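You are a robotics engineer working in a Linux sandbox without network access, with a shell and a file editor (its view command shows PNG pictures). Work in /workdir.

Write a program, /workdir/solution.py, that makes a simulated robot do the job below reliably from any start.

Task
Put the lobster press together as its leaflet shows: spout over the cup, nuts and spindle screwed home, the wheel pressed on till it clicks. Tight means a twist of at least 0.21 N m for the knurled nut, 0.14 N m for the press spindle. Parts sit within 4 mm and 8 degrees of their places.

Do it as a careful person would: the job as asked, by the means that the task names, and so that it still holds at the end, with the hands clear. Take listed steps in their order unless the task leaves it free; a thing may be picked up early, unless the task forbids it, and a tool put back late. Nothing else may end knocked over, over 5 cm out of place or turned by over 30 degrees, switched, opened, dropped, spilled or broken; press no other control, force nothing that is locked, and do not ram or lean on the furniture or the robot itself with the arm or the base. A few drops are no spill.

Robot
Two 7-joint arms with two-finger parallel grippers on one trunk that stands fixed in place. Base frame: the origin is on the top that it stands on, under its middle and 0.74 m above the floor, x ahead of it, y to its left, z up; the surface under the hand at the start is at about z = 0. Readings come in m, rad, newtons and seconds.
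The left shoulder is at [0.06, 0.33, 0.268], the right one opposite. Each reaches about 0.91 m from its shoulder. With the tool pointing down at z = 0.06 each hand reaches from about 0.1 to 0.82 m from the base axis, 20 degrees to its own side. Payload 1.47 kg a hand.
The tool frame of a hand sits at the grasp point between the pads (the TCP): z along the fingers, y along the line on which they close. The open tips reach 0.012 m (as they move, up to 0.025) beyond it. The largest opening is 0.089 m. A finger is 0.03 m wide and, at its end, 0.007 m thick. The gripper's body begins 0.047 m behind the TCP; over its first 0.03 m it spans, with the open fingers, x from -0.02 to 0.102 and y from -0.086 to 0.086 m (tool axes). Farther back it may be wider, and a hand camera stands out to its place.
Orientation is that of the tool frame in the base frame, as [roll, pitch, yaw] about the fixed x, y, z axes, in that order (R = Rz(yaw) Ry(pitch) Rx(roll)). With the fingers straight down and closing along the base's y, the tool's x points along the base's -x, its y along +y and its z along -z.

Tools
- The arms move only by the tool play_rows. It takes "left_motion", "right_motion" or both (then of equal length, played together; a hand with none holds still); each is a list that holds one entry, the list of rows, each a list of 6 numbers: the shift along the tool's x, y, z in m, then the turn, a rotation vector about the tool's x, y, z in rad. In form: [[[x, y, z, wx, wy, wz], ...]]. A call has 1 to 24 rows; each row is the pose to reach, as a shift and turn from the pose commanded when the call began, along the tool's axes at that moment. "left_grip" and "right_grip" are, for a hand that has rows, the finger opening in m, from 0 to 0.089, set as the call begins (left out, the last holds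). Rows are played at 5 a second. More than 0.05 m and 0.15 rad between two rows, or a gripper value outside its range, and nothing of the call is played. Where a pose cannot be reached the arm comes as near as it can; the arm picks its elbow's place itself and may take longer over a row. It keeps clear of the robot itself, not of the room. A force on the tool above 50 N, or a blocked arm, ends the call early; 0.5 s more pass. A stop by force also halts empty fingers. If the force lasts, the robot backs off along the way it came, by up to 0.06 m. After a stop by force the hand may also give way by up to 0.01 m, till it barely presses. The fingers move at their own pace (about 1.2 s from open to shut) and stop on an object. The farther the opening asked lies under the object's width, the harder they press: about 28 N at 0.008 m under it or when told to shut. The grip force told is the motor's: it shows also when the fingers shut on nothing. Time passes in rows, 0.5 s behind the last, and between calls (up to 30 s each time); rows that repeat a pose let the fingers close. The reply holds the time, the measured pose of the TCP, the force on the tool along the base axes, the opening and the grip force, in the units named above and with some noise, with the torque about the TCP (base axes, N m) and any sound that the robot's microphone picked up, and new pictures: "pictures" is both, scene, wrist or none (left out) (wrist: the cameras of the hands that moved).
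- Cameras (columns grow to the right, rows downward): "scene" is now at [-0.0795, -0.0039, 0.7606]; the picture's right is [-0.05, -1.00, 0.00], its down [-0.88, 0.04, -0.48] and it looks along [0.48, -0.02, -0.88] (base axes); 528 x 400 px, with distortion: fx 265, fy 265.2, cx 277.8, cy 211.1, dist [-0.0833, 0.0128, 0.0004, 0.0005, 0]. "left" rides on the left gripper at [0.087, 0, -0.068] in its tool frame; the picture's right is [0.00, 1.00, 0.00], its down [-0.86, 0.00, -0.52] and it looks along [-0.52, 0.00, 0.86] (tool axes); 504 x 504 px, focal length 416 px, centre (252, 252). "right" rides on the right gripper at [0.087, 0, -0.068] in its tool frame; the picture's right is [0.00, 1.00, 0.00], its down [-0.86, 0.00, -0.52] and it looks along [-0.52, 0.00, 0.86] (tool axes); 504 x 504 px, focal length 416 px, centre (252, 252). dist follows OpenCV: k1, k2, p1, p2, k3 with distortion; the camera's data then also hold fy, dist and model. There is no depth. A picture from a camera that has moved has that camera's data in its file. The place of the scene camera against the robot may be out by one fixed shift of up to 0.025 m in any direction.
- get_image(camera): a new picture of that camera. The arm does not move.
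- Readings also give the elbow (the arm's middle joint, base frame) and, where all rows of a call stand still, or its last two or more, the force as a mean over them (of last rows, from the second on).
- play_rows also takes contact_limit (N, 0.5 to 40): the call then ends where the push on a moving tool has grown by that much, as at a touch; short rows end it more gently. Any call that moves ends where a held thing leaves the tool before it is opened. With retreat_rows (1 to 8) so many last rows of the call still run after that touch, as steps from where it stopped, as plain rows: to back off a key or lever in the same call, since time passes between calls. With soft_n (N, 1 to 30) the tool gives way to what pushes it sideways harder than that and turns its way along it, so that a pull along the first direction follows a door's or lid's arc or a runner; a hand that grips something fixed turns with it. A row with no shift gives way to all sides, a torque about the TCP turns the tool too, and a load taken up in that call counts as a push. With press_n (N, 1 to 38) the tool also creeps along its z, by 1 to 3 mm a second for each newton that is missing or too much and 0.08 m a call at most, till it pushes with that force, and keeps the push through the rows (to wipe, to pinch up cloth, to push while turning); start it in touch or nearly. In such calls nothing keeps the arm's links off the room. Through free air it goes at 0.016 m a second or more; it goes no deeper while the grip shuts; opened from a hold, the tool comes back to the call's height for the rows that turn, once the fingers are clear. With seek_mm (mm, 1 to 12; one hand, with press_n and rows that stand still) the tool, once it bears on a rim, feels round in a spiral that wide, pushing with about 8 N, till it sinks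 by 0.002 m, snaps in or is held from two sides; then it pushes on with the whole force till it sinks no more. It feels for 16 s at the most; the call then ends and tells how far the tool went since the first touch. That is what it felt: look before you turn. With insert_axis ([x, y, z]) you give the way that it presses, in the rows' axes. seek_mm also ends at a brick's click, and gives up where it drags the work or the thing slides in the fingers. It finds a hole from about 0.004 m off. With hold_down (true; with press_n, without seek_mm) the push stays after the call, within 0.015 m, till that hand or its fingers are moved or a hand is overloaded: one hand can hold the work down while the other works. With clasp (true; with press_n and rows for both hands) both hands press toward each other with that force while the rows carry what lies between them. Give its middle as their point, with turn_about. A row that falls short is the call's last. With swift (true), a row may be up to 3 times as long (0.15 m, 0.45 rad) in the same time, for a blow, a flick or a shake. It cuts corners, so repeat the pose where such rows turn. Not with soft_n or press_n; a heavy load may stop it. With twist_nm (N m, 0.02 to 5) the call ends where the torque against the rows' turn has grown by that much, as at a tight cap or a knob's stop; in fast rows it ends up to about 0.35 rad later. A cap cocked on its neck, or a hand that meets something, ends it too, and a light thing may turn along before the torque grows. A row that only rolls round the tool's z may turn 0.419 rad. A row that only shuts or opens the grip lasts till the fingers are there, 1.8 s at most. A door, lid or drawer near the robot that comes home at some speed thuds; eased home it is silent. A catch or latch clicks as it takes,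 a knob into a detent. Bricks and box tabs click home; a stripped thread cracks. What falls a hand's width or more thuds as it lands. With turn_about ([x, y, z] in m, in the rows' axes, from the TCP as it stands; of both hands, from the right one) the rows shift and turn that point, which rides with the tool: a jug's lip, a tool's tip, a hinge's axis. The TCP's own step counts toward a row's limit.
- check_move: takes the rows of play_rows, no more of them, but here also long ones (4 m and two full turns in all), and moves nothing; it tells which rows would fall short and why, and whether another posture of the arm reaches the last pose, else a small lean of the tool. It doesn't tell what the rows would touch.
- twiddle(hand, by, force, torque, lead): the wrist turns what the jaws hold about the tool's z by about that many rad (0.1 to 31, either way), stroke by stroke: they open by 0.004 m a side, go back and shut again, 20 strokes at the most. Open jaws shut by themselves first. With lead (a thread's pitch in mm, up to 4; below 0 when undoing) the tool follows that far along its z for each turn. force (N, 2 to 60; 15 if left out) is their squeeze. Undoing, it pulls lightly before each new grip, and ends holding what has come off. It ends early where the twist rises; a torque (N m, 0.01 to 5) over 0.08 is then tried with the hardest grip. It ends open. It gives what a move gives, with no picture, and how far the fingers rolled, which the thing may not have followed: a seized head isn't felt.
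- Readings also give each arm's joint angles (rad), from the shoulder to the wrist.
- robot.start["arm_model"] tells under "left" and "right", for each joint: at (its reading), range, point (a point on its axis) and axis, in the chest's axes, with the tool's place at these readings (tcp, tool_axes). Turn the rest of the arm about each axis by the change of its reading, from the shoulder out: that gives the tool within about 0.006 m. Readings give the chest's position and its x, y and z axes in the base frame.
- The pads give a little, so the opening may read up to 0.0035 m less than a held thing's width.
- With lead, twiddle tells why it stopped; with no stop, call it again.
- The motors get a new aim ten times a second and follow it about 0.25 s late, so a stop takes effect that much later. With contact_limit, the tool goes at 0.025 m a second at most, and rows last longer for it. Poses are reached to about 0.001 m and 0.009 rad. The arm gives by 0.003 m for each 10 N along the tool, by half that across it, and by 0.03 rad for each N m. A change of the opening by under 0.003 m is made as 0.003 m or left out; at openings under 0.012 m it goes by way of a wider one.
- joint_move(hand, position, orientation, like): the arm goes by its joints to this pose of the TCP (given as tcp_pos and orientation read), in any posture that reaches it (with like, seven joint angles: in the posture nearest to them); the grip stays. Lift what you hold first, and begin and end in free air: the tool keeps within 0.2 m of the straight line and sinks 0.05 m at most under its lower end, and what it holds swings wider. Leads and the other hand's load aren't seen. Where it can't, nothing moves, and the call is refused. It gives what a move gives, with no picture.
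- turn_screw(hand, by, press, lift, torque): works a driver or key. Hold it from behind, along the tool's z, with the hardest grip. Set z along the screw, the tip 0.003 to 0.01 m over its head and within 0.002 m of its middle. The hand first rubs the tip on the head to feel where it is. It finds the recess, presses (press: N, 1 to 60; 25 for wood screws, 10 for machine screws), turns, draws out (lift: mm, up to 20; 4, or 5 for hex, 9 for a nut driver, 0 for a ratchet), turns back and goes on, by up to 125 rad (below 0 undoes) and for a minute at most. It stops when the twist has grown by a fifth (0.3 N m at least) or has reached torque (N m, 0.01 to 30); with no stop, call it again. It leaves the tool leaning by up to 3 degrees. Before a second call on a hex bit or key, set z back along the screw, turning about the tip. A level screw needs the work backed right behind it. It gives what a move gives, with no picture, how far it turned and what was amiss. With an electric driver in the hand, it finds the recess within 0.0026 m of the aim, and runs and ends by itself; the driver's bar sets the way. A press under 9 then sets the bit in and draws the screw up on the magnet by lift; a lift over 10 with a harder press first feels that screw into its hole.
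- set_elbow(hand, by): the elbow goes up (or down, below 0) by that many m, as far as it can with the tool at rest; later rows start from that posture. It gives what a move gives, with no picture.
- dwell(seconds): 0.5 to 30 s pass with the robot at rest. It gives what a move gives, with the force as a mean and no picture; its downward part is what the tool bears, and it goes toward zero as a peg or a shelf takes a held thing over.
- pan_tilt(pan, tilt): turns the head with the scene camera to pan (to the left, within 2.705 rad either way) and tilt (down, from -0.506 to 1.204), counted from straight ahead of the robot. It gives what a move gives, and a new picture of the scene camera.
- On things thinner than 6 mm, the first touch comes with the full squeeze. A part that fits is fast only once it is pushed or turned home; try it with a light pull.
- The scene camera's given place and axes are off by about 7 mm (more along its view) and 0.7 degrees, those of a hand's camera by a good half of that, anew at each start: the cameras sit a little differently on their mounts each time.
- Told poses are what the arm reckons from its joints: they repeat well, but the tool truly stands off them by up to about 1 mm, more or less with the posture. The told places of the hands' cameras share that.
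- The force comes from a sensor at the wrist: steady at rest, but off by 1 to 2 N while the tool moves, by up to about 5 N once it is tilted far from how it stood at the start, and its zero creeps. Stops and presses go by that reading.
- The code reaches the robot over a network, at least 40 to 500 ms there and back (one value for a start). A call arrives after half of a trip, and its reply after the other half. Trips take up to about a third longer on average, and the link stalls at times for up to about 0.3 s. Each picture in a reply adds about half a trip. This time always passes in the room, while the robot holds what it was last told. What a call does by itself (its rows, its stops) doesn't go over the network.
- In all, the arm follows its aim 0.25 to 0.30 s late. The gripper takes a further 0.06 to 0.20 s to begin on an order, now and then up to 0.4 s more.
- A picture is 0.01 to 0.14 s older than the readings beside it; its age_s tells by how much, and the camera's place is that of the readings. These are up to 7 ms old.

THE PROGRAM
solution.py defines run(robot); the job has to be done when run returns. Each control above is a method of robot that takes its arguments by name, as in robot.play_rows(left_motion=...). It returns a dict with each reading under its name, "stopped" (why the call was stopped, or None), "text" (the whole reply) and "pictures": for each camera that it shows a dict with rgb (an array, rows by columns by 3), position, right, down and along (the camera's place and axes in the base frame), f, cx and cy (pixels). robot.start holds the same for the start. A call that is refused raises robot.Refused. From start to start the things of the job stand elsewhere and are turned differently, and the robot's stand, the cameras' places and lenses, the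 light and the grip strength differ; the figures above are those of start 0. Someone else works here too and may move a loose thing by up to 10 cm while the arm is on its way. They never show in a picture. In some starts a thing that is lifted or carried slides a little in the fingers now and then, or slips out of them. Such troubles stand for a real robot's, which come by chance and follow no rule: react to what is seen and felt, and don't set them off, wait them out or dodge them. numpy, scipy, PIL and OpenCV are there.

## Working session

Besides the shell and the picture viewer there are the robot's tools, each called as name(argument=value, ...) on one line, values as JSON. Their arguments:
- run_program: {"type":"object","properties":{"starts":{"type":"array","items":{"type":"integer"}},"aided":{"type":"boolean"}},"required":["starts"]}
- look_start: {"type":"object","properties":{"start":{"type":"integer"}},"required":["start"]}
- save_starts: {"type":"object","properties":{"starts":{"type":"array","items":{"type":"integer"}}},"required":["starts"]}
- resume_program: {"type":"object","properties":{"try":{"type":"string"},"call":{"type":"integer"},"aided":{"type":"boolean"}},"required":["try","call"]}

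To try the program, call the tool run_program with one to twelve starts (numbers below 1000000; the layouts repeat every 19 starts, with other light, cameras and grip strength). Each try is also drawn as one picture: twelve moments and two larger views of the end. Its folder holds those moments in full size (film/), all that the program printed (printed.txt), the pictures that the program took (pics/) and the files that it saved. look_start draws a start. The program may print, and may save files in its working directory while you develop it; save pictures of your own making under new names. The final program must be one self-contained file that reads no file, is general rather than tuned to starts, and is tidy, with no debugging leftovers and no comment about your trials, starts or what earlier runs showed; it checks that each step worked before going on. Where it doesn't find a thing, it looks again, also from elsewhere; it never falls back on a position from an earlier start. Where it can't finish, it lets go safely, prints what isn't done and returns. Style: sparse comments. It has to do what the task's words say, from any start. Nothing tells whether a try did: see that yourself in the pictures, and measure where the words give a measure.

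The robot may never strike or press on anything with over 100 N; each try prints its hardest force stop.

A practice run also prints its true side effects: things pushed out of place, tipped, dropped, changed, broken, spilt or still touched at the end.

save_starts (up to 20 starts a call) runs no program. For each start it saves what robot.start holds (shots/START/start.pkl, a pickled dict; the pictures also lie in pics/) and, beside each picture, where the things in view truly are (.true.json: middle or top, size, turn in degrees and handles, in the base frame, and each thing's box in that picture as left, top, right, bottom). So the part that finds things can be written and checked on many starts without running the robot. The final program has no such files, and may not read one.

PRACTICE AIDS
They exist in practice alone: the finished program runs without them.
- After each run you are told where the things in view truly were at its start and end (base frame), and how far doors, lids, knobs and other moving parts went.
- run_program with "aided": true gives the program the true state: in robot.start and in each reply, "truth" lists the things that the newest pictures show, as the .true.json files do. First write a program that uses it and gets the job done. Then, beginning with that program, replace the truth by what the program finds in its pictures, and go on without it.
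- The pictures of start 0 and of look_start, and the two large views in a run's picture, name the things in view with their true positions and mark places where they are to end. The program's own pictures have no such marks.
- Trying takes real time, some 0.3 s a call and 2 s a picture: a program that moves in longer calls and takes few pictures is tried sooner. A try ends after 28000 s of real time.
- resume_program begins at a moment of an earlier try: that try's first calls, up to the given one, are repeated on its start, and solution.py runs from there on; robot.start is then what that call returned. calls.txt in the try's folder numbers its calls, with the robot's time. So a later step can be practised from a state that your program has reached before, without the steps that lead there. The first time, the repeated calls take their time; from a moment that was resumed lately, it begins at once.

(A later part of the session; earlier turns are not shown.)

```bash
            raise Setback("has slid too far in the fingers")
        hand.move(end.raised(lead + 0.012))
        hand.settle(end.raised(lead + 0.004))
        return end

    def slide_on(self, hand, lead, end):
        """Lowers the held part into its place; False if it stays on the rim."""
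        def above():
            return hand.pose.p[2] - end.p[2]

        rim = max(lead - 0.0035, 0.003)
        hand.sink(end.p[2] + max(lead - 0.01, -0.004), 0.002, 6)
        note(hand, "entered", end)
        if above() > rim and lead > 0.004:
            hand.seek(8, 3)
            note(hand, "sought", end)
        if above() > rim + (0.002 if lead < 0.004 else 0):
            return False
        for _ in range(4 if lead > 0.006 else 0):
            if above() > 0.008:
                hand.sink(end.p[2] + 0.005, 0.005, 9)
            if above() < 0.008:
                hand.sink(end.p[2] - 0.004, 0.002, 6)
            note(hand, "slid", end)
            if above() < 0.003:
                break
            hand.relax()
        return above() < max(0.003, lead - 0.03)

    def let_go(self, hand, opening):
        hand.held = None
        hand.grip(opening)
        hand.move(backed(hand.pose, 0.075), step=0.02)

    def set_down(self, hand, goal, end, opening):
        shape = hand.held.shape
        end = self.bring(hand, goal, 0.004, end, opening)
        hand.sink(end.p[2] - 0.006, 0.002, 4)
        self.let_go(hand, opening)
        self.world.loose.append(Thing(shape, goal))

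    def put_aside(self, hand):
        """Sets the held part down on a free spot."""
        shape, other = hand.held.shape, hand.other.body()
        grasp = Grasp(0.0, hand.held.pose.inv(), hand.pinch, spins_of(shape))
        hand.move(hand.pose.raised(0.03))
        for tip in (0, *shape.tips)[shape is SPINDLE:]:
            for spot, yaw in itertools.product(self.planner.free_spots(hand, shape), spare_yaws(shape, tip)):
                goal = shape.resting(tip, yaw).shifted(spot)
                leave = self.planner.easiest(hand, self.planner.stances(shape, goal, grasp), hand.pose, other)[1]
                if leave is not None:
                    return self.set_down(hand, goal, grasp.on(goal, leave[0]), leave[1])
        raise Setback("can't be put down")

    def put(self, step):
        plan, direct = self.choose(step)
        hand = plan.hand
        log("==", step.shape.name, hand.name, "cost", plan.cost, "lean", angle(plan.grasp.tool.axis, -UP), direct, "#", _c[0]); snap(self)
        self.take(plan)
        if not direct:
            self.set_down(hand, plan.goal, plan.grasp.on(plan.goal, plan.end_spin), plan.release)
            raise Moved("had to be set down and taken anew")
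        goal = hand.site @ step.rest
        end = plan.grasp.on(goal, plan.end_spin)
        try:
            for tries_left in (2, 1, 0):
                end = self.bring(hand, goal, step.lead, end, plan.release)
                if self.slide_on(hand, step.lead, end):
                    break
                hand.move(hand.pose.raised(end.p[2] + step.lead + 0.02 - hand.pose.p[2]), step=0.012)
                if not tries_left:
                    raise Setback("doesn't go into its place")
        except Setback as trouble:
            if not isinstance(trouble, Lost):
                self.planner.failed.append((hand, end))
            raise
        self.let_go(hand, plan.release)
        self.accept(hand, step)

    def accept(self, hand, step):
        found, goal = self.eyes.inspect(hand, step.shape, step.rest), hand.site @ step.rest
        shift, turn = found.pose.gap_to(goal)
        if found.score < 0.45:
            raise Lost(step.shape, goal.p, "doesn't show in its place")
        if shift > 0.0032 or turn > 0.09:
            self.world.loose.append(found)
            raise Moved("doesn't sit right")
        self.seated[step] = Thing(step.shape, self.world.base.pose @ step.rest)
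        self.world.placed.append(self.seated[step])

    def reach_over(self, part, tool_in_part, opening):
        """Brings a hand, pointing straight down, to a part that is on the press."""
        grasp = Grasp(0.0, tool_in_part, opening, np.arange(24) * math.tau / 24)
        stances = [(0.0, grasp.on(part.pose, spin), spin, opening) for spin in grasp.spins]
        rated = [(*self.planner.easiest(h, stances, h.pose, h.other.parked_body()), h) for h in self.hands]
        _, stance, hand = min(rated, key=lambda r: r[0] + 0.6 * r[2].parked)
        if stance is None:
            raise Setback("is out of reach")
        tool = grasp.on(hand.site @ self.world.base.pose.inv() @ part.pose, stance[0])
        self.planner.failed.append((hand, tool))
        hand.other.park()
        hand.travel(tool.raised(0.04), [tool], grip=opening)
        hand.settle(tool.raised(0.018))
        return hand, tool

    def screw_home(self, step):
        part = self.seated[step]
        _, point, width, past = SCREW_HOLDS[step.shape]
        grip = Pose(vec(*point) * MM + UP * (tip_depth(width * MM) - past * MM), DOWN)
        hand, tool = self.reach_over(part, grip, (width + 14) * MM)
        home = (hand.site @ step.place @ grip).p
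        hand.sink(tool.p[2], 0.004, 6)
        tight = 0
        for _ in range(7):
            reply = self.link.call("twiddle", hand=hand.name, by=15.0, lead=THREAD_PITCH, torque=step.torque)
            note(hand, "twiddle", Pose(home, tool.R))
            tight = tight + 1 if "torque" in (reply.get("stopped") or "") else 0
            if tight == 2:
                break
            pose = hand.pose
            hand.settle(Pose((*home[:2], max(home[2], pose.p[2])), swing(pose.axis, -UP) @ pose.R))
        hand.move(hand.pose.raised(0.06), step=0.02, grip=0.07)
        found = self.eyes.inspect(hand, step.shape, step.place)
        if tight < 2 or found.pose.gap_to(hand.site @ step.place)[0] > 0.003:
            raise Setback("isn't screwed home")
        part.pose = self.world.base.pose @ step.place

    def press_home(self, step):
        """Pushes on the hub with the shut fingers until it clicks."""
        part, quiet = self.seated[step], self.seated[step].quiet
        hand, tool = self.reach_over(part, Pose(UP * (0.027 + tip_depth(0)), DOWN), 0.0)
        hand.sink(tool.p[2] - 0.005, 0.002, 4)
        for force in (20, 30, 38):
            if not any(word in " ".join(self.link.sounds[quiet:]) for word in ("snap", "click")):
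                hand.play([hand.pose] * 10, press_n=force)
                note(hand, f"press {force}", tool)
        hand.move(hand.pose.raised(0.06), step=0.02)
        if not any(word in " ".join(self.link.sounds[quiet:]) for word in ("snap", "click")):
            raise Setback("hasn't clicked")

    def tidy_up(self):
        """Puts down what a hand still holds and looks for what went astray."""
        for hand in self.hands:
            if hand.held is not None:
                self.put_aside(hand)
        if self.lost is not None:
            lost, self.lost = self.lost, None
            self.eyes.search(lost.near, 0.12, upset=[lost.shape], limit=12)

    def carry_out(self, step):
        self.planner.failed.clear()
        for _ in range(12):
            try:
                self.tidy_up()
                quiet = len(self.link.sounds)
                if step not in self.seated:
                    self.put(step)
                    self.seated[step].quiet = quiet
                if step.torque:
                    self.screw_home(step)
                elif step.shape is WHEEL:
                    self.press_home(step)
                self.done.append(step)
                return
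            except Setback as trouble:
                print(f"The {step.shape.name}: {trouble}.")
                if isinstance(trouble, Lost):
                    self.lost = trouble
        raise Setback(f"the {step.shape.name} could not be put in place")

    def withdraw(self):
        for hand in self.hands:
            try:
                if hand.held is not None:
                    self.put_aside(hand)
            except Setback:
                pass
            if self.world.base is not None:
                hand.park()


def run(robot):
    job = Job(robot)
    try:
        job.survey()
        for step in STEPS:
            job.carry_out(step)
    except Setback as trouble:
        print(f"Giving up: {trouble}.")
    job.withdraw()
    left = [step.shape.name for step in STEPS if step not in job.done]
    print("Not done: " + ", ".join(left) + "." if left else "The press is put together.")
E
python - <<'E'
s=open('/workdir/src/f_hand.py').read()
s=s.replace('''class Lost(Setback):''','''class Moved(Setback):
    """A part lies otherwise than was planned for."""


class Lost(Setback):''')
open('/workdir/src/f_hand.py','w').write(s)
s=open('/workdir/src/h_grasp.py').read()
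s=s.replace("LEANS = (","SCREW_HOLDS = {NUT: (0, (0, 0, 10), 29, 4.5), SPINDLE: (0, (0, 0, 36.5), 27.6, 4.5)}\nLEANS = (")
open('/workdir/src/h_grasp.py','w').write(s)
E
cat > dev/hooks.py <<'E'


# ---- dev hooks
import pickle, time
_T0=time.process_time()
def _r(x): return np.round(x,4 if np.abs(x).max(initial=0)<1 else 1).tolist() if isinstance(x,np.ndarray) else (round(float(x),3) if isinstance(x,(float,np.floating)) else x)
_LOG=open('log.txt','a',buffering=1)
def log(*a): _print(*[_r(x) for x in a],file=_LOG)
_print=print
def print(*a): _print(*a,'#',_c[0]); log('!!',*a,'#',_c[0])
_look=Hand.look; _n=[0]
def _look2(self,*a,**k):
    v=_look(self,*a,**k); st=self.link.state; _n[0]+=1; v.n=_n[0]
    pickle.dump(dict(st['pictures'][self.name],truth=st.get('truth'),hand=self.name,mount=(self.mount.p,self.mount.R),call=_c[0],
        held=self.held and (self.held.shape.name,self.held.pose.p,self.held.pose.R),
        state={k:v for k,v in st.items() if k not in('pictures','truth')}),open(f'v{_n[0]:03d}.pkl','wb'))
    return v
Hand.look=_look2
_call=Link.call; _c=[0]
def _call2(self,control,**k):
    _c[0]+=1
    try: r=_call(self,control,**k)
    except self.robot.Refused as e:
        log('  REFUSED',_c[0],control,str(e)[:150]); raise
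    st=r.get('stopped')
    if control=='joint_move' or (st and 'changed by as much' not in st and control!='twiddle') or r.get('heard'): log('  call',_c[0],control,'t',self.state['clock'],str(st)[:200],r.get('heard'))
    for l in extra(r.get('text','')):
        if 'out of reach' in l: log('  call',_c[0],l[:200])
    return r
Link.call=_call2
def note(hand,tag,end=None):
    s=hand.link.state; t=s.get('text','')
    log('   ',tag,'#',_c[0],'t',s['clock'],None if end is None else ((hand.pose.p-end.p)*1000).round(1),None if end is None else (rotvec(hand.pose.R@end.R.T)*1000).round(),'F',hand.reading('contact_force'),'gap',hand.gap*1000,[l[:16] if 'changed by as much' in l else l[:200] for l in extra(t)])
def extra(t): return [l for l in t.split('\n') if not l.startswith(('left_','right_','clock','chest','head pan','left joints','right joints'))]
def snap(job,**more):
    w=job.world; P=lambda p:(p.p,p.R); T=lambda t:t and (t.shape.name,P(t.pose))
    pickle.dump(dict(arm=job.link.state['arm_model'],base=T(w.base),board=T(w.board),leaflet=T(w.leaflet),loose=[T(t) for t in w.loose],placed=[T(t) for t in w.placed],
      hands=[(P(h.mount),h.site and P(h.site),T(h.held),h.parked) for h in job.hands],more=more,
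      seated={STEPS.index(s):w.placed.index(t) for s,t in job.seated.items()},done=[STEPS.index(s) for s in job.done]),open(f's{_c[0]:03d}.pkl','wb'))
def restore(robot,blob):
    import base64; d=pickle.loads(base64.b64decode(blob)); S={s.name:s for s in [*KIT,BASE,BOARD,LEAFLET]}; T=lambda t:t and Thing(S[t[0]],Pose(*t[1]))
    robot.start['arm_model']=d['arm']; robot.start['pictures']={h:robot.get_image(camera=h)['pictures'][h] for h in HANDS}
    job=Job(robot); w=job.world; w.base,w.board,w.leaflet=T(d['base']),T(d['board']),T(d['leaflet']); w.loose=[T(t) for t in d['loose']]; w.placed=[T(t) for t in d['placed']]
    for h,(m,s,held,p) in zip(job.hands,d['hands']):
        h.mount,h.site,h.held,h.parked=Pose(*m),s and Pose(*s),T(held),p
        h.lens=View(robot.start['pictures'][h.name],h.pose@h.mount); h.lens.mount_on(h.pose,h.mount,WIDE); h.pinch=h.gap
    job.seated={STEPS[i]:w.placed[k] for i,k in d.get('seated',{}).items()}; job.done=[STEPS[i] for i in d.get('done',[])]
    return job,d['more']
_search=Eyes.search
def _search2(self,*a,**k):
    n0,t0=_n[0],time.process_time(); before=list(self.world.loose); _search(self,*a,**k)
    log('  search views',n0+1,_n[0],'cpu',time.process_time()-t0,'t',self.link.state['clock'],[(t.shape.name,_r(t.middle*1000),_r(t.tilt),_r(t.score)) for t in self.world.loose if t not in before],'missing',[s.name for s in KIT if self.world.missing(s)])
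Eyes.search=_search2
E
sed -i "s#_LOG=open('log.txt'#_LOG=open('log.txt'#" dev/hooks.py
cat > dev/offline.py <<'E'
import base64
exec(open('/workdir/dev/hooks.py').read().replace("open('log.txt','a',buffering=1)","sys.stdout").replace("def print(*a)","def _noprint(*a)"))
class Fake:
    class Refused(Exception): pass
    def __init__(s,start,state=None):
        s.start=pk(f'/workdir/shots/{start}/start.pkl'); s.pics=s.start['pictures']
        if state: s.start.update(state)
    def get_image(s,camera): return {'pictures':s.pics}
def offline(snapf,start,viewf=None):
    r=Fake(start%19,viewf and pk(viewf)['state']); return restore(r,base64.b64encode(open(snapf,'rb').read()))
E
cat > tmp/t8.py <<'E'
exec(open('dev/data.py').read())
for run in SURVEYS[int(sys.argv[1])::2]:
    job,views,truth=dataset(run); w=job.world; sp=Spotter(w); print('==',run)
    pf=f'tmp/w_{run}.pkl'
    if not os.path.exists(pf):
        sp.views=views[:6]
        for k,v in enumerate(views):
            if k>=6: sp.views.append(v)
            sp.study(v)
        pickle.dump([(t.shape.name,t.pose.p,t.pose.R) for t in [w.board]+w.loose],open(pf,'wb'))
    S={s.name:s for s in [*KIT,BOARD]}; w.board,*w.loose=[Thing(S[n],Pose(p,R)) for n,p,R in pk(pf)]
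    for h in job.hands: h.parked=False
    out=''
    for step in STEPS:
        t0=time.process_time()
        try: plan,direct=job.choose(step)
        except Setback as e: out+=f'{step.shape.name} FAIL {e} {time.process_time()-t0:.0f}s; '; w.placed.append(Thing(step.shape,w.base.pose@step.place)); continue
        out+=f"{step.shape.name} {plan.hand.name[0]} {plan.cost:.1f}"+(f" l{angle(plan.grasp.tool.axis,-UP):.2f}" if angle(plan.grasp.tool.axis,-UP)>0.01 else '')+('' if direct else ' STAGE')+f' {time.process_time()-t0:.0f}s; '
        w.loose.remove(plan.part); w.placed.append(Thing(step.shape,w.base.pose@step.place))
    print(out)
E
(python tmp/t8.py 0 > tmp/o0 2>&1 & python tmp/t8.py 1 > tmp/o1 2>&1; wait); cat tmp/o0 tmp/o1
```

```text
== 016_start1
cup r 0.7 0s; pot l 0.8 0s; basket l 0.4 0s; ram r 0.5 0s; foot l 3.3 l0.60 3s; foot l 3.4 l0.60 2s; column r 0.2 0s; column r 0.2 0s; bridge l 2.0 l0.60 0s; nut l 0.8 1s; nut r 2.2 l0.60 1s; spindle r 2.3 l1.00 0s; wheel r 0.7 0s; 
== 017_start24
cup l 0.4 0s; pot r 0.3 0s; basket l 0.4 0s; ram l 0.3 0s; foot r 3.2 l0.60 2s; foot r 0.5 STAGE 4s; column r 0.2 0s; column r 0.2 0s; bridge r 1.5 0s; nut r 0.9 2s; nut l 2.0 l0.35 1s; spindle l 1.5 1s; wheel r 0.3 0s; 
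== 017_start28
cup r 1.6 1s; pot l 0.2 0s; basket r 1.2 1s; ram l 1.3 1s; foot l 3.7 l0.60 2s; foot l 4.1 l0.35 STAGE 5s; column r 0.2 0s; column r 0.2 0s; bridge l 1.4 0s; nut l 0.8 1s; nut r 3.1 l0.35 1s; spindle l 2.2 l0.60 3s; wheel r 0.2 0s; 
== 017_start32
cup l 1.0 0s; pot l 0.4 0s; basket l 2.4 3s; ram r 0.2 0s; foot l 3.4 l0.60 3s; foot r 3.6 l0.60 2s; column r 0.2 0s; column r 0.2 0s; bridge r 1.1 0s; nut l 0.2 1s; nut l 3.2 l0.60 1s; spindle l 2.9 l0.35 1s; wheel r 0.2 0s; 
== 016_start2
cup r 2.0 l0.60 1s; pot r 0.4 0s; basket r 0.8 0s; ram l 0.2 0s; foot r 3.3 l0.80 3s; foot r 0.5 STAGE 3s; column r 0.2 0s; column r 0.2 0s; bridge r 1.7 0s; nut r 0.1 1s; nut FAIL can't be grasped where it seems to be 36s; spindle r 2.2 l0.60 2s; wheel r 0.3 0s; 
== 017_start25
cup l 0.4 0s; pot l 0.3 0s; basket l 0.4 0s; ram r 0.5 0s; foot l 3.5 l0.80 3s; foot l 2.0 STAGE 3s; column r 0.2 0s; column r 0.2 0s; bridge l 2.5 l0.35 0s; nut r 0.9 1s; nut l 1.1 1s; spindle r 0.1 0s; wheel r 0.2 0s; 
== 017_start31
cup r 2.2 l0.60 3s; pot r 0.6 0s; basket l 0.4 0s; ram r 2.2 l0.35 3s; foot r 2.8 l0.80 4s; foot r 5.0 l0.60 3s; column r 0.3 0s; column r 0.5 0s; bridge l 2.8 l0.60 1s; nut l 1.1 1s; nut l 2.0 l0.60 2s; spindle l 0.2 0s; wheel r 0.2 0s; 
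== 017_start35
cup r 1.3 1s; pot l 0.2 0s; basket l 1.4 1s; ram r 0.3 0s; foot r 3.2 l0.80 3s; foot l 4.4 l0.35 STAGE 5s; column r 0.2 0s; column r 0.2 0s; bridge r 2.5 l0.60 1s; nut l 0.6 2s; nut l 2.6 l0.35 1s; spindle r 0.1 0s; wheel l 1.8 l0.60 1s; 
```

```bash
cd /workdir; ls; wc -l src/*.py dev/*.py; cat dev/build.sh dev/hooks.py; ls runs 2>/dev/null | tail -5; ls -d */
```

```text
dev
pics
runs
shots
solution.py
src
start0
tmp
   105 src/a_util.py
   237 src/b_shape.py
    75 src/b_tparts.py
   241 src/c_vision.py
   100 src/d_kin.py
    87 src/e_world.py
   258 src/f_hand.py
   166 src/f_spot.py
   264 src/g_eyes.py
   158 src/h_grasp.py
   310 src/j_job.py
    11 dev/aid.py
     8 dev/all.py
    40 dev/base0.py
   268 dev/base1.py
    77 dev/bundle.py
    18 dev/data.py
    64 dev/dims.py
    53 dev/hooks.py
    49 dev/joint.py
    25 dev/kin0.py
     5 dev/obs11.py
    10 dev/offline.py
    12 dev/p_cal.py
    14 dev/p_close.py
    24 dev/p_phys.py
    24 dev/p_r1.py
    20 dev/p_r2.py
    19 dev/p_survey.py
    73 dev/p_sv2.py
     6 dev/pnp.py
    30 dev/viz.py
  2851 total
#!/bin/bash
# usage: build.sh [extra files]
cd /workdir; cat src/*.py "$@" > solution.py; python -c "import ast;ast.parse(open('solution.py').read())"; wc -l solution.py


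# ---- dev hooks
import pickle, time
_T0=time.process_time()
def _r(x): return np.round(x,4 if np.abs(x).max(initial=0)<1 else 1).tolist() if isinstance(x,np.ndarray) else (round(float(x),3) if isinstance(x,(float,np.floating)) else x)
_LOG=open('log.txt','a',buffering=1)
def log(*a): _print(*[_r(x) for x in a],file=_LOG)
_print=print
def print(*a): _print(*a,'#',_c[0]); log('!!',*a,'#',_c[0])
_look=Hand.look; _n=[0]
def _look2(self,*a,**k):
    v=_look(self,*a,**k); st=self.link.state; _n[0]+=1; v.n=_n[0]
    pickle.dump(dict(st['pictures'][self.name],truth=st.get('truth'),hand=self.name,mount=(self.mount.p,self.mount.R),call=_c[0],
        held=self.held and (self.held.shape.name,self.held.pose.p,self.held.pose.R),
        state={k:v for k,v in st.items() if k not in('pictures','truth')}),open(f'v{_n[0]:03d}.pkl','wb'))
    return v
Hand.look=_look2
_call=Link.call; _c=[0]
def _call2(self,control,**k):
    _c[0]+=1
    try: r=_call(self,control,**k)
    except self.robot.Refused as e:
        log('  REFUSED',_c[0],control,str(e)[:150]); raise
    st=r.get('stopped')
    if control=='joint_move' or (st and 'changed by as much' not in st and control!='twiddle') or r.get('heard'): log('  call',_c[0],control,'t',self.state['clock'],str(st)[:200],r.get('heard'))
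    for l in extra(r.get('text','')):
        if 'out of reach' in l: log('  call',_c[0],l[:200])
    return r
Link.call=_call2
def note(hand,tag,end=None):
    s=hand.link.state; t=s.get('text','')
    log('   ',tag,'#',_c[0],'t',s['clock'],None if end is None else ((hand.pose.p-end.p)*1000).round(1),None if end is None else (rotvec(hand.pose.R@end.R.T)*1000).round(),'F',hand.reading('contact_force'),'gap',hand.gap*1000,[l[:16] if 'changed by as much' in l else l[:200] for l in extra(t)])
def extra(t): return [l for l in t.split('\n') if not l.startswith(('left_','right_','clock','chest','head pan','left joints','right joints'))]
def snap(job,**more):
    w=job.world; P=lambda p:(p.p,p.R); T=lambda t:t and (t.shape.name,P(t.pose))
    pickle.dump(dict(arm=job.link.state['arm_model'],base=T(w.base),board=T(w.board),leaflet=T(w.leaflet),loose=[T(t) for t in w.loose],placed=[T(t) for t in w.placed],
      hands=[(P(h.mount),h.site and P(h.site),T(h.held),h.parked) for h in job.hands],more=more,
      seated={STEPS.index(s):w.placed.index(t) for s,t in job.seated.items()},done=[STEPS.index(s) for s in job.done]),open(f's{_c[0]:03d}.pkl','wb'))
def restore(robot,blob):
    import base64; d=pickle.loads(base64.b64decode(blob)); S={s.name:s for s in [*KIT,BASE,BOARD,LEAFLET]}; T=lambda t:t and Thing(S[t[0]],Pose(*t[1]))
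    robot.start['arm_model']=d['arm']; robot.start['pictures']={h:robot.get_image(camera=h)['pictures'][h] for h in HANDS}
    job=Job(robot); w=job.world; w.base,w.board,w.leaflet=T(d['base']),T(d['board']),T(d['leaflet']); w.loose=[T(t) for t in d['loose']]; w.placed=[T(t) for t in d['placed']]
    for h,(m,s,held,p) in zip(job.hands,d['hands']):
        h.mount,h.site,h.held,h.parked=Pose(*m),s and Pose(*s),T(held),p
        h.lens=View(robot.start['pictures'][h.name],h.pose@h.mount); h.lens.mount_on(h.pose,h.mount,WIDE); h.pinch=h.gap
    job.seated={STEPS[i]:w.placed[k] for i,k in d.get('seated',{}).items()}; job.done=[STEPS[i] for i in d.get('done',[])]
    return job,d['more']
_search=Eyes.search
def _search2(self,*a,**k):
    n0,t0=_n[0],time.process_time(); before=list(self.world.loose); _search(self,*a,**k)
    log('  search views',n0+1,_n[0],'cpu',time.process_time()-t0,'t',self.link.state['clock'],[(t.shape.name,_r(t.middle*1000),_r(t.tilt),_r(t.score)) for t in self.world.loose if t not in before],'missing',[s.name for s in KIT if self.world.missing(s)])
Eyes.search=_search2
017_start28
017_start31
017_start32
017_start35
018_start0
dev/
pics/
runs/
shots/
src/
start0/
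tmp/
```

```bash
cd /workdir; cat src/a_util.py src/b_shape.py src/b_tparts.py
```

```text
"""Assembles the lobster press with two arms, guided by the hand cameras and by touch."""
import copy
import itertools
import math
from functools import cache, cached_property

import cv2
import numpy as np
from scipy.spatial.transform import Rotation

HANDS = ("left", "right")
UP = np.array([0.0, 0.0, 1.0])
DOWN = np.diag([-1.0, 1.0, -1.0])
MM = 0.001


def vec(*values):
    return np.array(values, float)


def norm(v):
    return np.linalg.norm(v, axis=-1)


def unit(v):
    return v / np.maximum(norm(v)[..., None], 1e-12)


def rot(w):
    return Rotation.from_rotvec(w).as_matrix()


def rotvec(R):
    return Rotation.from_matrix(R).as_rotvec()


def yaw_rot(a):
    return rot(UP * a)


def heading(a):
    return vec(math.cos(a), math.sin(a), 0.0)


def wrap(a):
    return (a + math.pi) % math.tau - math.pi


def angle(a, b):
    return math.atan2(norm(np.cross(a, b)), a @ b)


def swing(a, b):
    """The smallest rotation that takes direction a to direction b."""
    axis = np.cross(a, b)
    if norm(axis) < 1e-9:
        axis = np.cross(a, [0.6, 0.8, 0.0] if abs(a[2]) > 0.5 else UP)
    return rot(unit(axis) * angle(a, b))


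class Pose:
    def __init__(self, p=(0, 0, 0), R=np.eye(3)):
        self.p, self.R = np.array(p, float), np.array(R, float)

    def __matmul__(self, other):
        return Pose(self.p + self.R @ other.p, self.R @ other.R)

    def __call__(self, points):
        return np.asarray(points) @ self.R.T + self.p

    def local(self, points):
        return (np.asarray(points) - self.p) @ self.R

    def inv(self):
        return Pose(-self.p @ self.R, self.R.T)

    def shifted(self, d):
        return Pose(self.p + d, self.R)

    def raised(self, dz):
        return self.shifted(UP * dz)

    def turned(self, R, about=None):
        about = self.p if about is None else about
        return Pose(about + R @ (self.p - about), R @ self.R)

    def toward(self, other, s):
        return Pose(self.p + s * (other.p - self.p), rot(s * rotvec(other.R @ self.R.T)) @ self.R)

    def gap_to(self, other):
        return norm(other.p - self.p), norm(rotvec(other.R @ self.R.T))

    @property
    def axis(self):
        return self.R[:, 2]

    @property
    def yaw(self):
        return math.atan2(self.R[1, 0], self.R[0, 0])


def tool_down(yaw, lean=0.0):
    """Fingers down with the camera facing along yaw; lean swings the tips toward that heading."""
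    return yaw_rot(yaw) @ rot([0, -lean, 0]) @ DOWN


# ---------------------------------------------------------------- shapes (given in mm)

def spaced(points, step):
    """Evenly spread points on a polyline, and its direction at each."""
    points = np.asarray(points, float)
    along = np.r_[0, np.cumsum(norm(np.diff(points, axis=0)))]
    count = max(2, round(along[-1] / step))
    s = (np.arange(count) + 0.5) * along[-1] / count
    piece = np.searchsorted(along, s) - 1
    direction = unit(points[piece + 1] - points[piece])
    return points[piece] + direction * (s - along[piece])[:, None], direction


def hoop(radius, z, x=0.0, y=0.0):
    a = np.linspace(0, math.tau, 121)
    return np.c_[x + radius * np.cos(a), y + radius * np.sin(a), np.full_like(a, z)]


class Lathe:
    """A body of revolution, from its outline as (radius, height), counterclockwise."""
    CELL = 0.25 * MM

    def __init__(self, outline, at=(0, 0, 0), stuff="steel", hole=False):
        self.outline, self.at = np.array(outline, float) * MM, np.array(at, float) * MM
        self.stuff, self.hole = stuff, hole
        self.low = vec(0, self.outline[:, 1].min() - 4 * MM)
        self.high = self.outline.max(0) + 4 * MM

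    @cached_property
    def table(self):
        grid = np.stack(np.meshgrid(*(np.arange(a, b + self.CELL, self.CELL)
                                      for a, b in zip(self.low, self.high)), indexing="ij"), -1)
        nearest, inside = np.full(grid.shape[:2], 9.0), np.zeros(grid.shape[:2], bool)
        for a, b in zip(self.outline, np.roll(self.outline, -1, 0)):
            if a[0] or b[0]:
                s = np.clip((grid - a) @ (b - a) / ((b - a) @ (b - a)), 0, 1)
                nearest = np.minimum(nearest, norm(grid - a - s[..., None] * (b - a)))
            if a[1] != b[1]:
                s = (grid[..., 1] + 1e-7 - a[1]) / (b[1] - a[1])
                inside ^= (s >= 0) & (s < 1) & (grid[..., 0] < a[0] + s * (b[0] - a[0]))
        return np.where(inside, -nearest, nearest)

    def distance(self, points):
        d = points - self.at
        r, z = np.hypot(d[..., 0], d[..., 1]), d[..., 2]
        rc, zc = np.minimum(r, self.high[0]), np.clip(z, self.low[1], self.high[1])
        near = self.table[(rc / self.CELL + 0.5).astype(int), ((zc - self.low[1]) / self.CELL + 0.5).astype(int)]
        return np.where((r > rc) | (z != zc), np.hypot(near, np.hypot(r - rc, z - zc)), near)

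    def flanks(self):
        for a, b in zip(self.outline, np.roll(self.outline, -1, 0)):
            if a[0] or b[0]:
                yield a, b

    def contour(self, eye, step):
        eye = eye - self.at
        reach, bearing = math.hypot(eye[0], eye[1]), math.atan2(eye[1], eye[0])
        for a, b in self.flanks():
            dr, dz = b - a
            if dz < step * 0.8 or reach < 1e-6 or self.hole:
                continue
            c = (a[0] + dr * (eye[2] - a[1]) / dz) / reach
            if abs(c) < 0.97:
                for sign in (-1, 1):
                    out = heading(bearing + sign * math.acos(c))
                    yield spaced([self.at + out * r + UP * z for r, z in (a, b)], step)

    def skin(self, step):
        for a, b in self.flanks():
            for r, z in np.linspace(a, b, 2 + int(norm(b - a) / step))[:-1]:
                yield spaced(hoop(max(r, 1e-4), z), step)[0] + self.at


class Tube:
    hole = False

    def __init__(self, line, radius, stuff="steel"):
        self.line, self.radius, self.stuff = np.array(line, float) * MM, radius * MM, stuff

    def distance(self, points):
        nearest = 9.0
        for a, b in zip(self.line, self.line[1:]):
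            s = np.clip((points - a) @ (b - a) / ((b - a) @ (b - a)), 0, 1)
            nearest = np.minimum(nearest, norm(points - a - s[..., None] * (b - a)))
        return nearest - self.radius

    def contour(self, eye, step):
        middle, along = spaced(self.line, step)
        aside = unit(np.cross(along, eye - middle)) * self.radius
        return (middle + aside, along), (middle - aside, along)

    def skin(self, step):
        middle, along = spaced(self.line, step)
        aside = unit(np.cross(along, UP + 0.01))
        return [middle + self.radius * d for d in (aside, -aside, np.cross(aside, along), np.cross(along, aside))]


class Torus(Tube):
    def __init__(self, major, z, radius, stuff):
        super().__init__(hoop(major, z), radius, stuff)
        self.major, self.z = major * MM, z * MM

    def distance(self, points):
        return np.hypot(norm(points[..., :2]) - self.major, points[..., 2] - self.z) - self.radius


class Block:
    hole = False

    def __init__(self, low, high, stuff="steel", frame=Pose(), rounding=0.0):
        self.low, self.high = np.array(low, float) * MM, np.array(high, float) * MM
        self.stuff, self.frame, self.rounding = stuff, frame, rounding * MM

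    def distance(self, points):
        d = np.abs(self.frame.local(points) - (self.low + self.high) / 2) - (self.high - self.low) / 2 + self.rounding
        return norm(np.maximum(d, 0)) + np.minimum(d.max(-1), 0) - self.rounding

    def corners(self):
        return self.frame([np.where([i & 1, i & 2, i & 4], self.high - self.rounding, self.low + self.rounding)
                           for i in range(8)])

    def lines(self):
        c = self.corners() / MM
        return [c[[i, i | bit]] for i in range(8) for bit in (1, 2, 4) if not i & bit]

    def contour(self, eye, step):
        for line in self.lines() if self.rounding else ():
            for points, along in Tube(line, self.rounding / MM).contour(eye, step):
                if self.distance(points[len(points) // 2]) > -1e-6:
                    yield points, along

    def skin(self, step):
        grid = np.stack(np.meshgrid(*(np.linspace(a, b, 2 + int((b - a) / step))
                                      for a, b in zip(self.low, self.high))), -1).reshape(-1, 3)
        return [self.frame(grid[(np.isclose(grid, self.low) | np.isclose(grid, self.high)).any(1)])]


class Shape:
    """Solids with the sharp edges that show on them. Turning it by `period` about z changes nothing;
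    tipped about x by any of `tips` (degrees) it also lies still. `telltale` picks the edges that must show."""

    def __init__(self, name, solids, lines, period=0.0, step=2.0, tips=(), telltale=None):
        self.name, self.solids, self.period, self.step = name, solids, period, step * MM
        self.tips, self.telltale = tips, telltale
        self.lines = [np.array(line, float) * MM for line in lines]
        self.creases = [spaced(line, self.step) for line in self.lines]
        self.skins = [np.vstack(list(s.skin(2.5 * self.step))) for s in solids if not s.hole]
        self.skin = np.vstack(self.skins)
        thin = slice(None, None, max(1, len(self.skin) // 160))
        self.dots = self.skin[thin]
        self.stuffs = np.repeat([s.stuff for s in solids if not s.hole], [len(s) for s in self.skins])[thin]
        self.middle = (self.skin.min(0) + self.skin.max(0)) / 2
        if period < 4:
            self.middle[:2] = 0
        self.size = norm(self.skin - self.middle).max()
        self.sketches = {}

    def distance(self, points):
        d = np.min([s.distance(points) for s in self.solids if not s.hole], 0)
        for s in self.solids:
            if s.hole:
                d = np.maximum(d, -s.distance(points))
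        return d

    def resting(self, tip, yaw):
        """The pose in which it lies on a level top, its middle over the origin."""
        R = yaw_rot(yaw) @ rot([math.radians(tip), 0, 0])
        return Pose(-R @ self.middle * [1, 1, 0] - UP * (self.skin @ R[2]).min(), R)

    def rests(self, tips, fineness):
        """Resting poses, turned in steps that move no point by more than `fineness`."""
        poses = []
        for tip in tips:
            period = self.period if tip % 180 == 0 or self.period == math.pi else math.tau
            count = max(1, math.ceil(period * self.size / fineness))
            poses += [self.resting(tip, period * i / count) for i in range(count)]
        return poses

    def hides(self, points, eye):
        """Which points this shape covers, seen from the eye (all in its own frame)."""
        way = unit(eye - points)
        near = np.einsum("ij,ij->i", self.middle - points, way)
        half = np.sqrt(np.maximum(self.size ** 2 - norm(self.middle - points) ** 2 + near ** 2, 0))
        first, last = np.maximum(near - half, 0), np.minimum(near + half, norm(eye - points))
        hidden = np.zeros(len(points), bool)
        open_ = np.flatnonzero(last > first)
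        t = first[open_] + 0.8 * MM
        for _ in range(30):
            if not len(open_):
                break
            d = self.distance(points[open_] + t[:, None] * way[open_])
            hidden[open_[d < -0.3 * MM]] = True
            t = t + np.maximum(d, 1.5 * MM)
            keep = (d >= -0.3 * MM) & (t < last[open_])
            open_, t = open_[keep], t[keep]
        return hidden

    def edges(self, eye):
        """Visible edge points and their directions, in the shape's own frame."""
        pieces = self.creases + [piece for s in self.solids for piece in s.contour(eye, self.step)]
        points, along = (np.vstack(x) for x in zip(*pieces))
        seen = ~self.hides(points, eye)
        return points[seen], along[seen]

    def sketch(self, eye):
        """A few of the edges seen from about this direction."""
        key = tuple(np.round(7 * unit(eye - self.middle)).astype(int))
        if key not in self.sketches:
            points, along = self.edges(self.middle + max(0.4, 3.5 * self.size) * unit(vec(*key) + 0.01))
            some = np.linspace(0, len(points) - 1, min(len(points), 72)).astype(int)
            self.sketches[key] = points[some], along[some]
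        return self.sketches[key]


class Thing:
    def __init__(self, shape, pose, score=0.0):
        self.shape, self.pose, self.score = shape, pose, score

    @property
    def middle(self):
        return self.pose(self.shape.middle)

    @property
    def dots(self):
        return self.pose(self.shape.dots)

    @property
    def tilt(self):
        return angle(self.pose.axis, UP)

    def distance(self, points):
        return self.shape.distance(self.pose.local(points))

    def hides(self, points, eye):
        return self.shape.hides(self.pose.local(points), self.pose.local(eye))



# ---------------------------------------------------------------- the press (sizes in mm)

def rings(*pairs, x=0.0, y=0.0):
    return [hoop(r, z, x, y) for r, z in pairs]


def vessel(name, foot, rim, height, stuff, step, spout=()):
    inner, floor = rim - 2.45, (foot - 2.35, 3.8)
    body = Lathe([(0, 0), (foot - 1.6, 0), (foot, 1.6), (rim, height), (inner, height), floor, (0, floor[1])], stuff=stuff)
    edges = rings((rim, height), (inner, height), (foot, 1.6), floor)
    return Shape(name, [body, *spout], edges, math.tau if spout else 0.0, step, (89, 180))


def make_base():
    solids, lines = [Block((-117.5, -107.5, 0), (61.5, 107.5, 19.9), "dark", rounding=3.6)], []
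    for inner, outer, x in ((47.15, 51, 0), (21.4, 25.2, -82)):
        solids.append(Lathe([(inner, 20), (outer, 20), (outer, 25.35), (inner, 25.35)], (x, 0, 0), "brass"))
        lines += rings((inner, 25.35), (outer, 25.35), x=x)
    for side in (-1, 1):
        solids.append(Lathe([(0, 20), (4.75, 20), (4.75, 166.8), (3.8, 167.8), (0, 167.8)], (0, 80 * side, 0)))
        lines += rings((4, 167.8), y=80 * side) + rings((5.6, 20.3), x=-98, y=88 * side)
    return Shape("base", solids, lines, math.tau, 3)


def make_board():
    plate = Block((-109.5, -114.5, 0), (109.5, 114.5, 8), "wood")
    holder = Lathe([(6.5, 8), (12.5, 8), (12.5, 37), (6.5, 37)], (22, 80, 0), "wood")
    pegs = [Lathe([(0, 8), (4.5, 8), (4.5, 24), (0, 24)], (80, y, 0), "wood") for y in (20, 80)]
    return Shape("board", [plate, holder, *pegs], plate.lines() + rings((6.5, 37), (12.5, 37), x=22, y=80), math.tau, 4)


def make_leaflet():
    sheet = Block((0, -210, 0), (1, 210, 297), "paper", Pose(R=rot([0, 0.468, 0])))
    flap = Block((0, -210, 0), (193, 210, 1), "paper")
    return Shape("leaflet", [sheet, flap], [sheet.lines()[i] for i in (1, 2, 6, 9)], math.tau, 8)


def make_bridge():
    bar = Block((-97.6, -14.7, 0), (97.6, 14.7, 17.7))
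    holes = (-80, 5.85), (0, 6.75), (80, 5.85)
    bores = [Lathe([(0, -2), (r, -2), (r, 20), (0, 20)], (x, 0, 0), hole=True) for x, r in holes]
    lines = bar.lines() + [line for x, r in holes for line in rings((r, 17.7), (r, 0), x=x)]
    return Shape("bridge", [bar, *bores], lines, math.pi, 2.5, (90,), lambda points: np.abs(points[:, 1]) < 0.014)


def make_wheel():
    hub = Lathe([(0, 0), (11.9, 0), (11.9, 22), (6, 27), (0, 27)], stuff="brass")
    spokes = [Tube([heading(a) * r + UP * 8.8 for r in (12, 39.5)], 2.5, "brass") for a in np.arange(6) * math.pi / 3]
    rim = Torus(43.9, 8.8, 4.7, "dark")
    return Shape("wheel", [rim, hub, *spokes], rings((11.9, 22), (11.9, 0)), math.pi / 3, 2.5, (160,))


BASE, BOARD, LEAFLET, BRIDGE, WHEEL = make_base(), make_board(), make_leaflet(), make_bridge(), make_wheel()
CUP = vessel("cup", 20.05, 21.3, 30.8, "steel", 2)
POT = vessel("pot", 45.85, 45.85, 65.7, "steel", 3, [Tube([(46, 0, 41.7), (62, 0, 46), (74, 0, 41)], 3.5)])
POT_BODY = vessel("pot", 45.85, 45.85, 65.7, "steel", 3)
BASKET = vessel("basket", 41, 41, 81.8, "copper", 3)
RAM = Shape("ram", [Lathe([(0, 0), (35.3, 0), (36.3, 1), (36.3, 6), (8.9, 10), (8.9, 79), (14, 79), (14, 95.7),
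                           (12.5, 97.2), (0, 97.2)])],
            rings((36.3, 0.7), (36.3, 6), (14, 79), (12.5, 97.2)), step=2.5, tips=(104, 180))
FOOT = Shape("foot", [Lathe([(6.5, 0), (15, 0), (15.8, 1), (15.8, 17), (15, 18), (6.6, 18), (5.6, 17), (5.6, 1)],
                            stuff="brass")],
             rings((15, 18), (6.6, 18), (15.8, 17), (15.8, 1), (15, 0), (6.6, 0)), step=1.5, tips=(90,))
COLUMN = Shape("column", [Lathe([(6.6, 0), (11.5, 0), (11.5, 6), (10.5, 7), (10.5, 93), (11.5, 94), (11.5, 99.8),
                                 (6.6, 99.8), (5.5, 98.6), (5.5, 1.2)])],
               rings((11.5, 0), (11.5, 99.8), (6.6, 0), (6.6, 99.8), (5.5, 98.6), (5.5, 1.2)), tips=(90,))
NUT = Shape("nut", [Lathe([(5.2, 0), (11.2, 0), (14.4, 2.9), (14.4, 16), (9.5, 20), (5, 24), (0, 25), (0, 14), (5.2, 14)],
                          stuff="brass")], rings((14.4, 2.9), (14.4, 16), (5.2, 0)), step=1.5, tips=(90, 140))
SPINDLE = Shape("spindle", [Lathe([(0, 0), (4.2, 0), (5.9, 3), (5.9, 28.2), (0, 28.2)]),
                            Lathe([(0, 28.2), (13.7, 28.2), (13.7, 42.4), (0, 42.4)], stuff="brass"),
                            Lathe([(0, 42.4), (4.85, 42.4), (4.85, 56.7), (3.7, 57.7), (0, 57.7)])],
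                rings((4.2, 0), (13.7, 28.2), (13.7, 42.4), (3.7, 57.7)), step=1.5, tips=(74, 90, 122, 180))
KIT = {BASKET: 1, WHEEL: 1, POT: 1, BRIDGE: 1, RAM: 1, COLUMN: 2, SPINDLE: 1, FOOT: 2, NUT: 2, CUP: 1}
```

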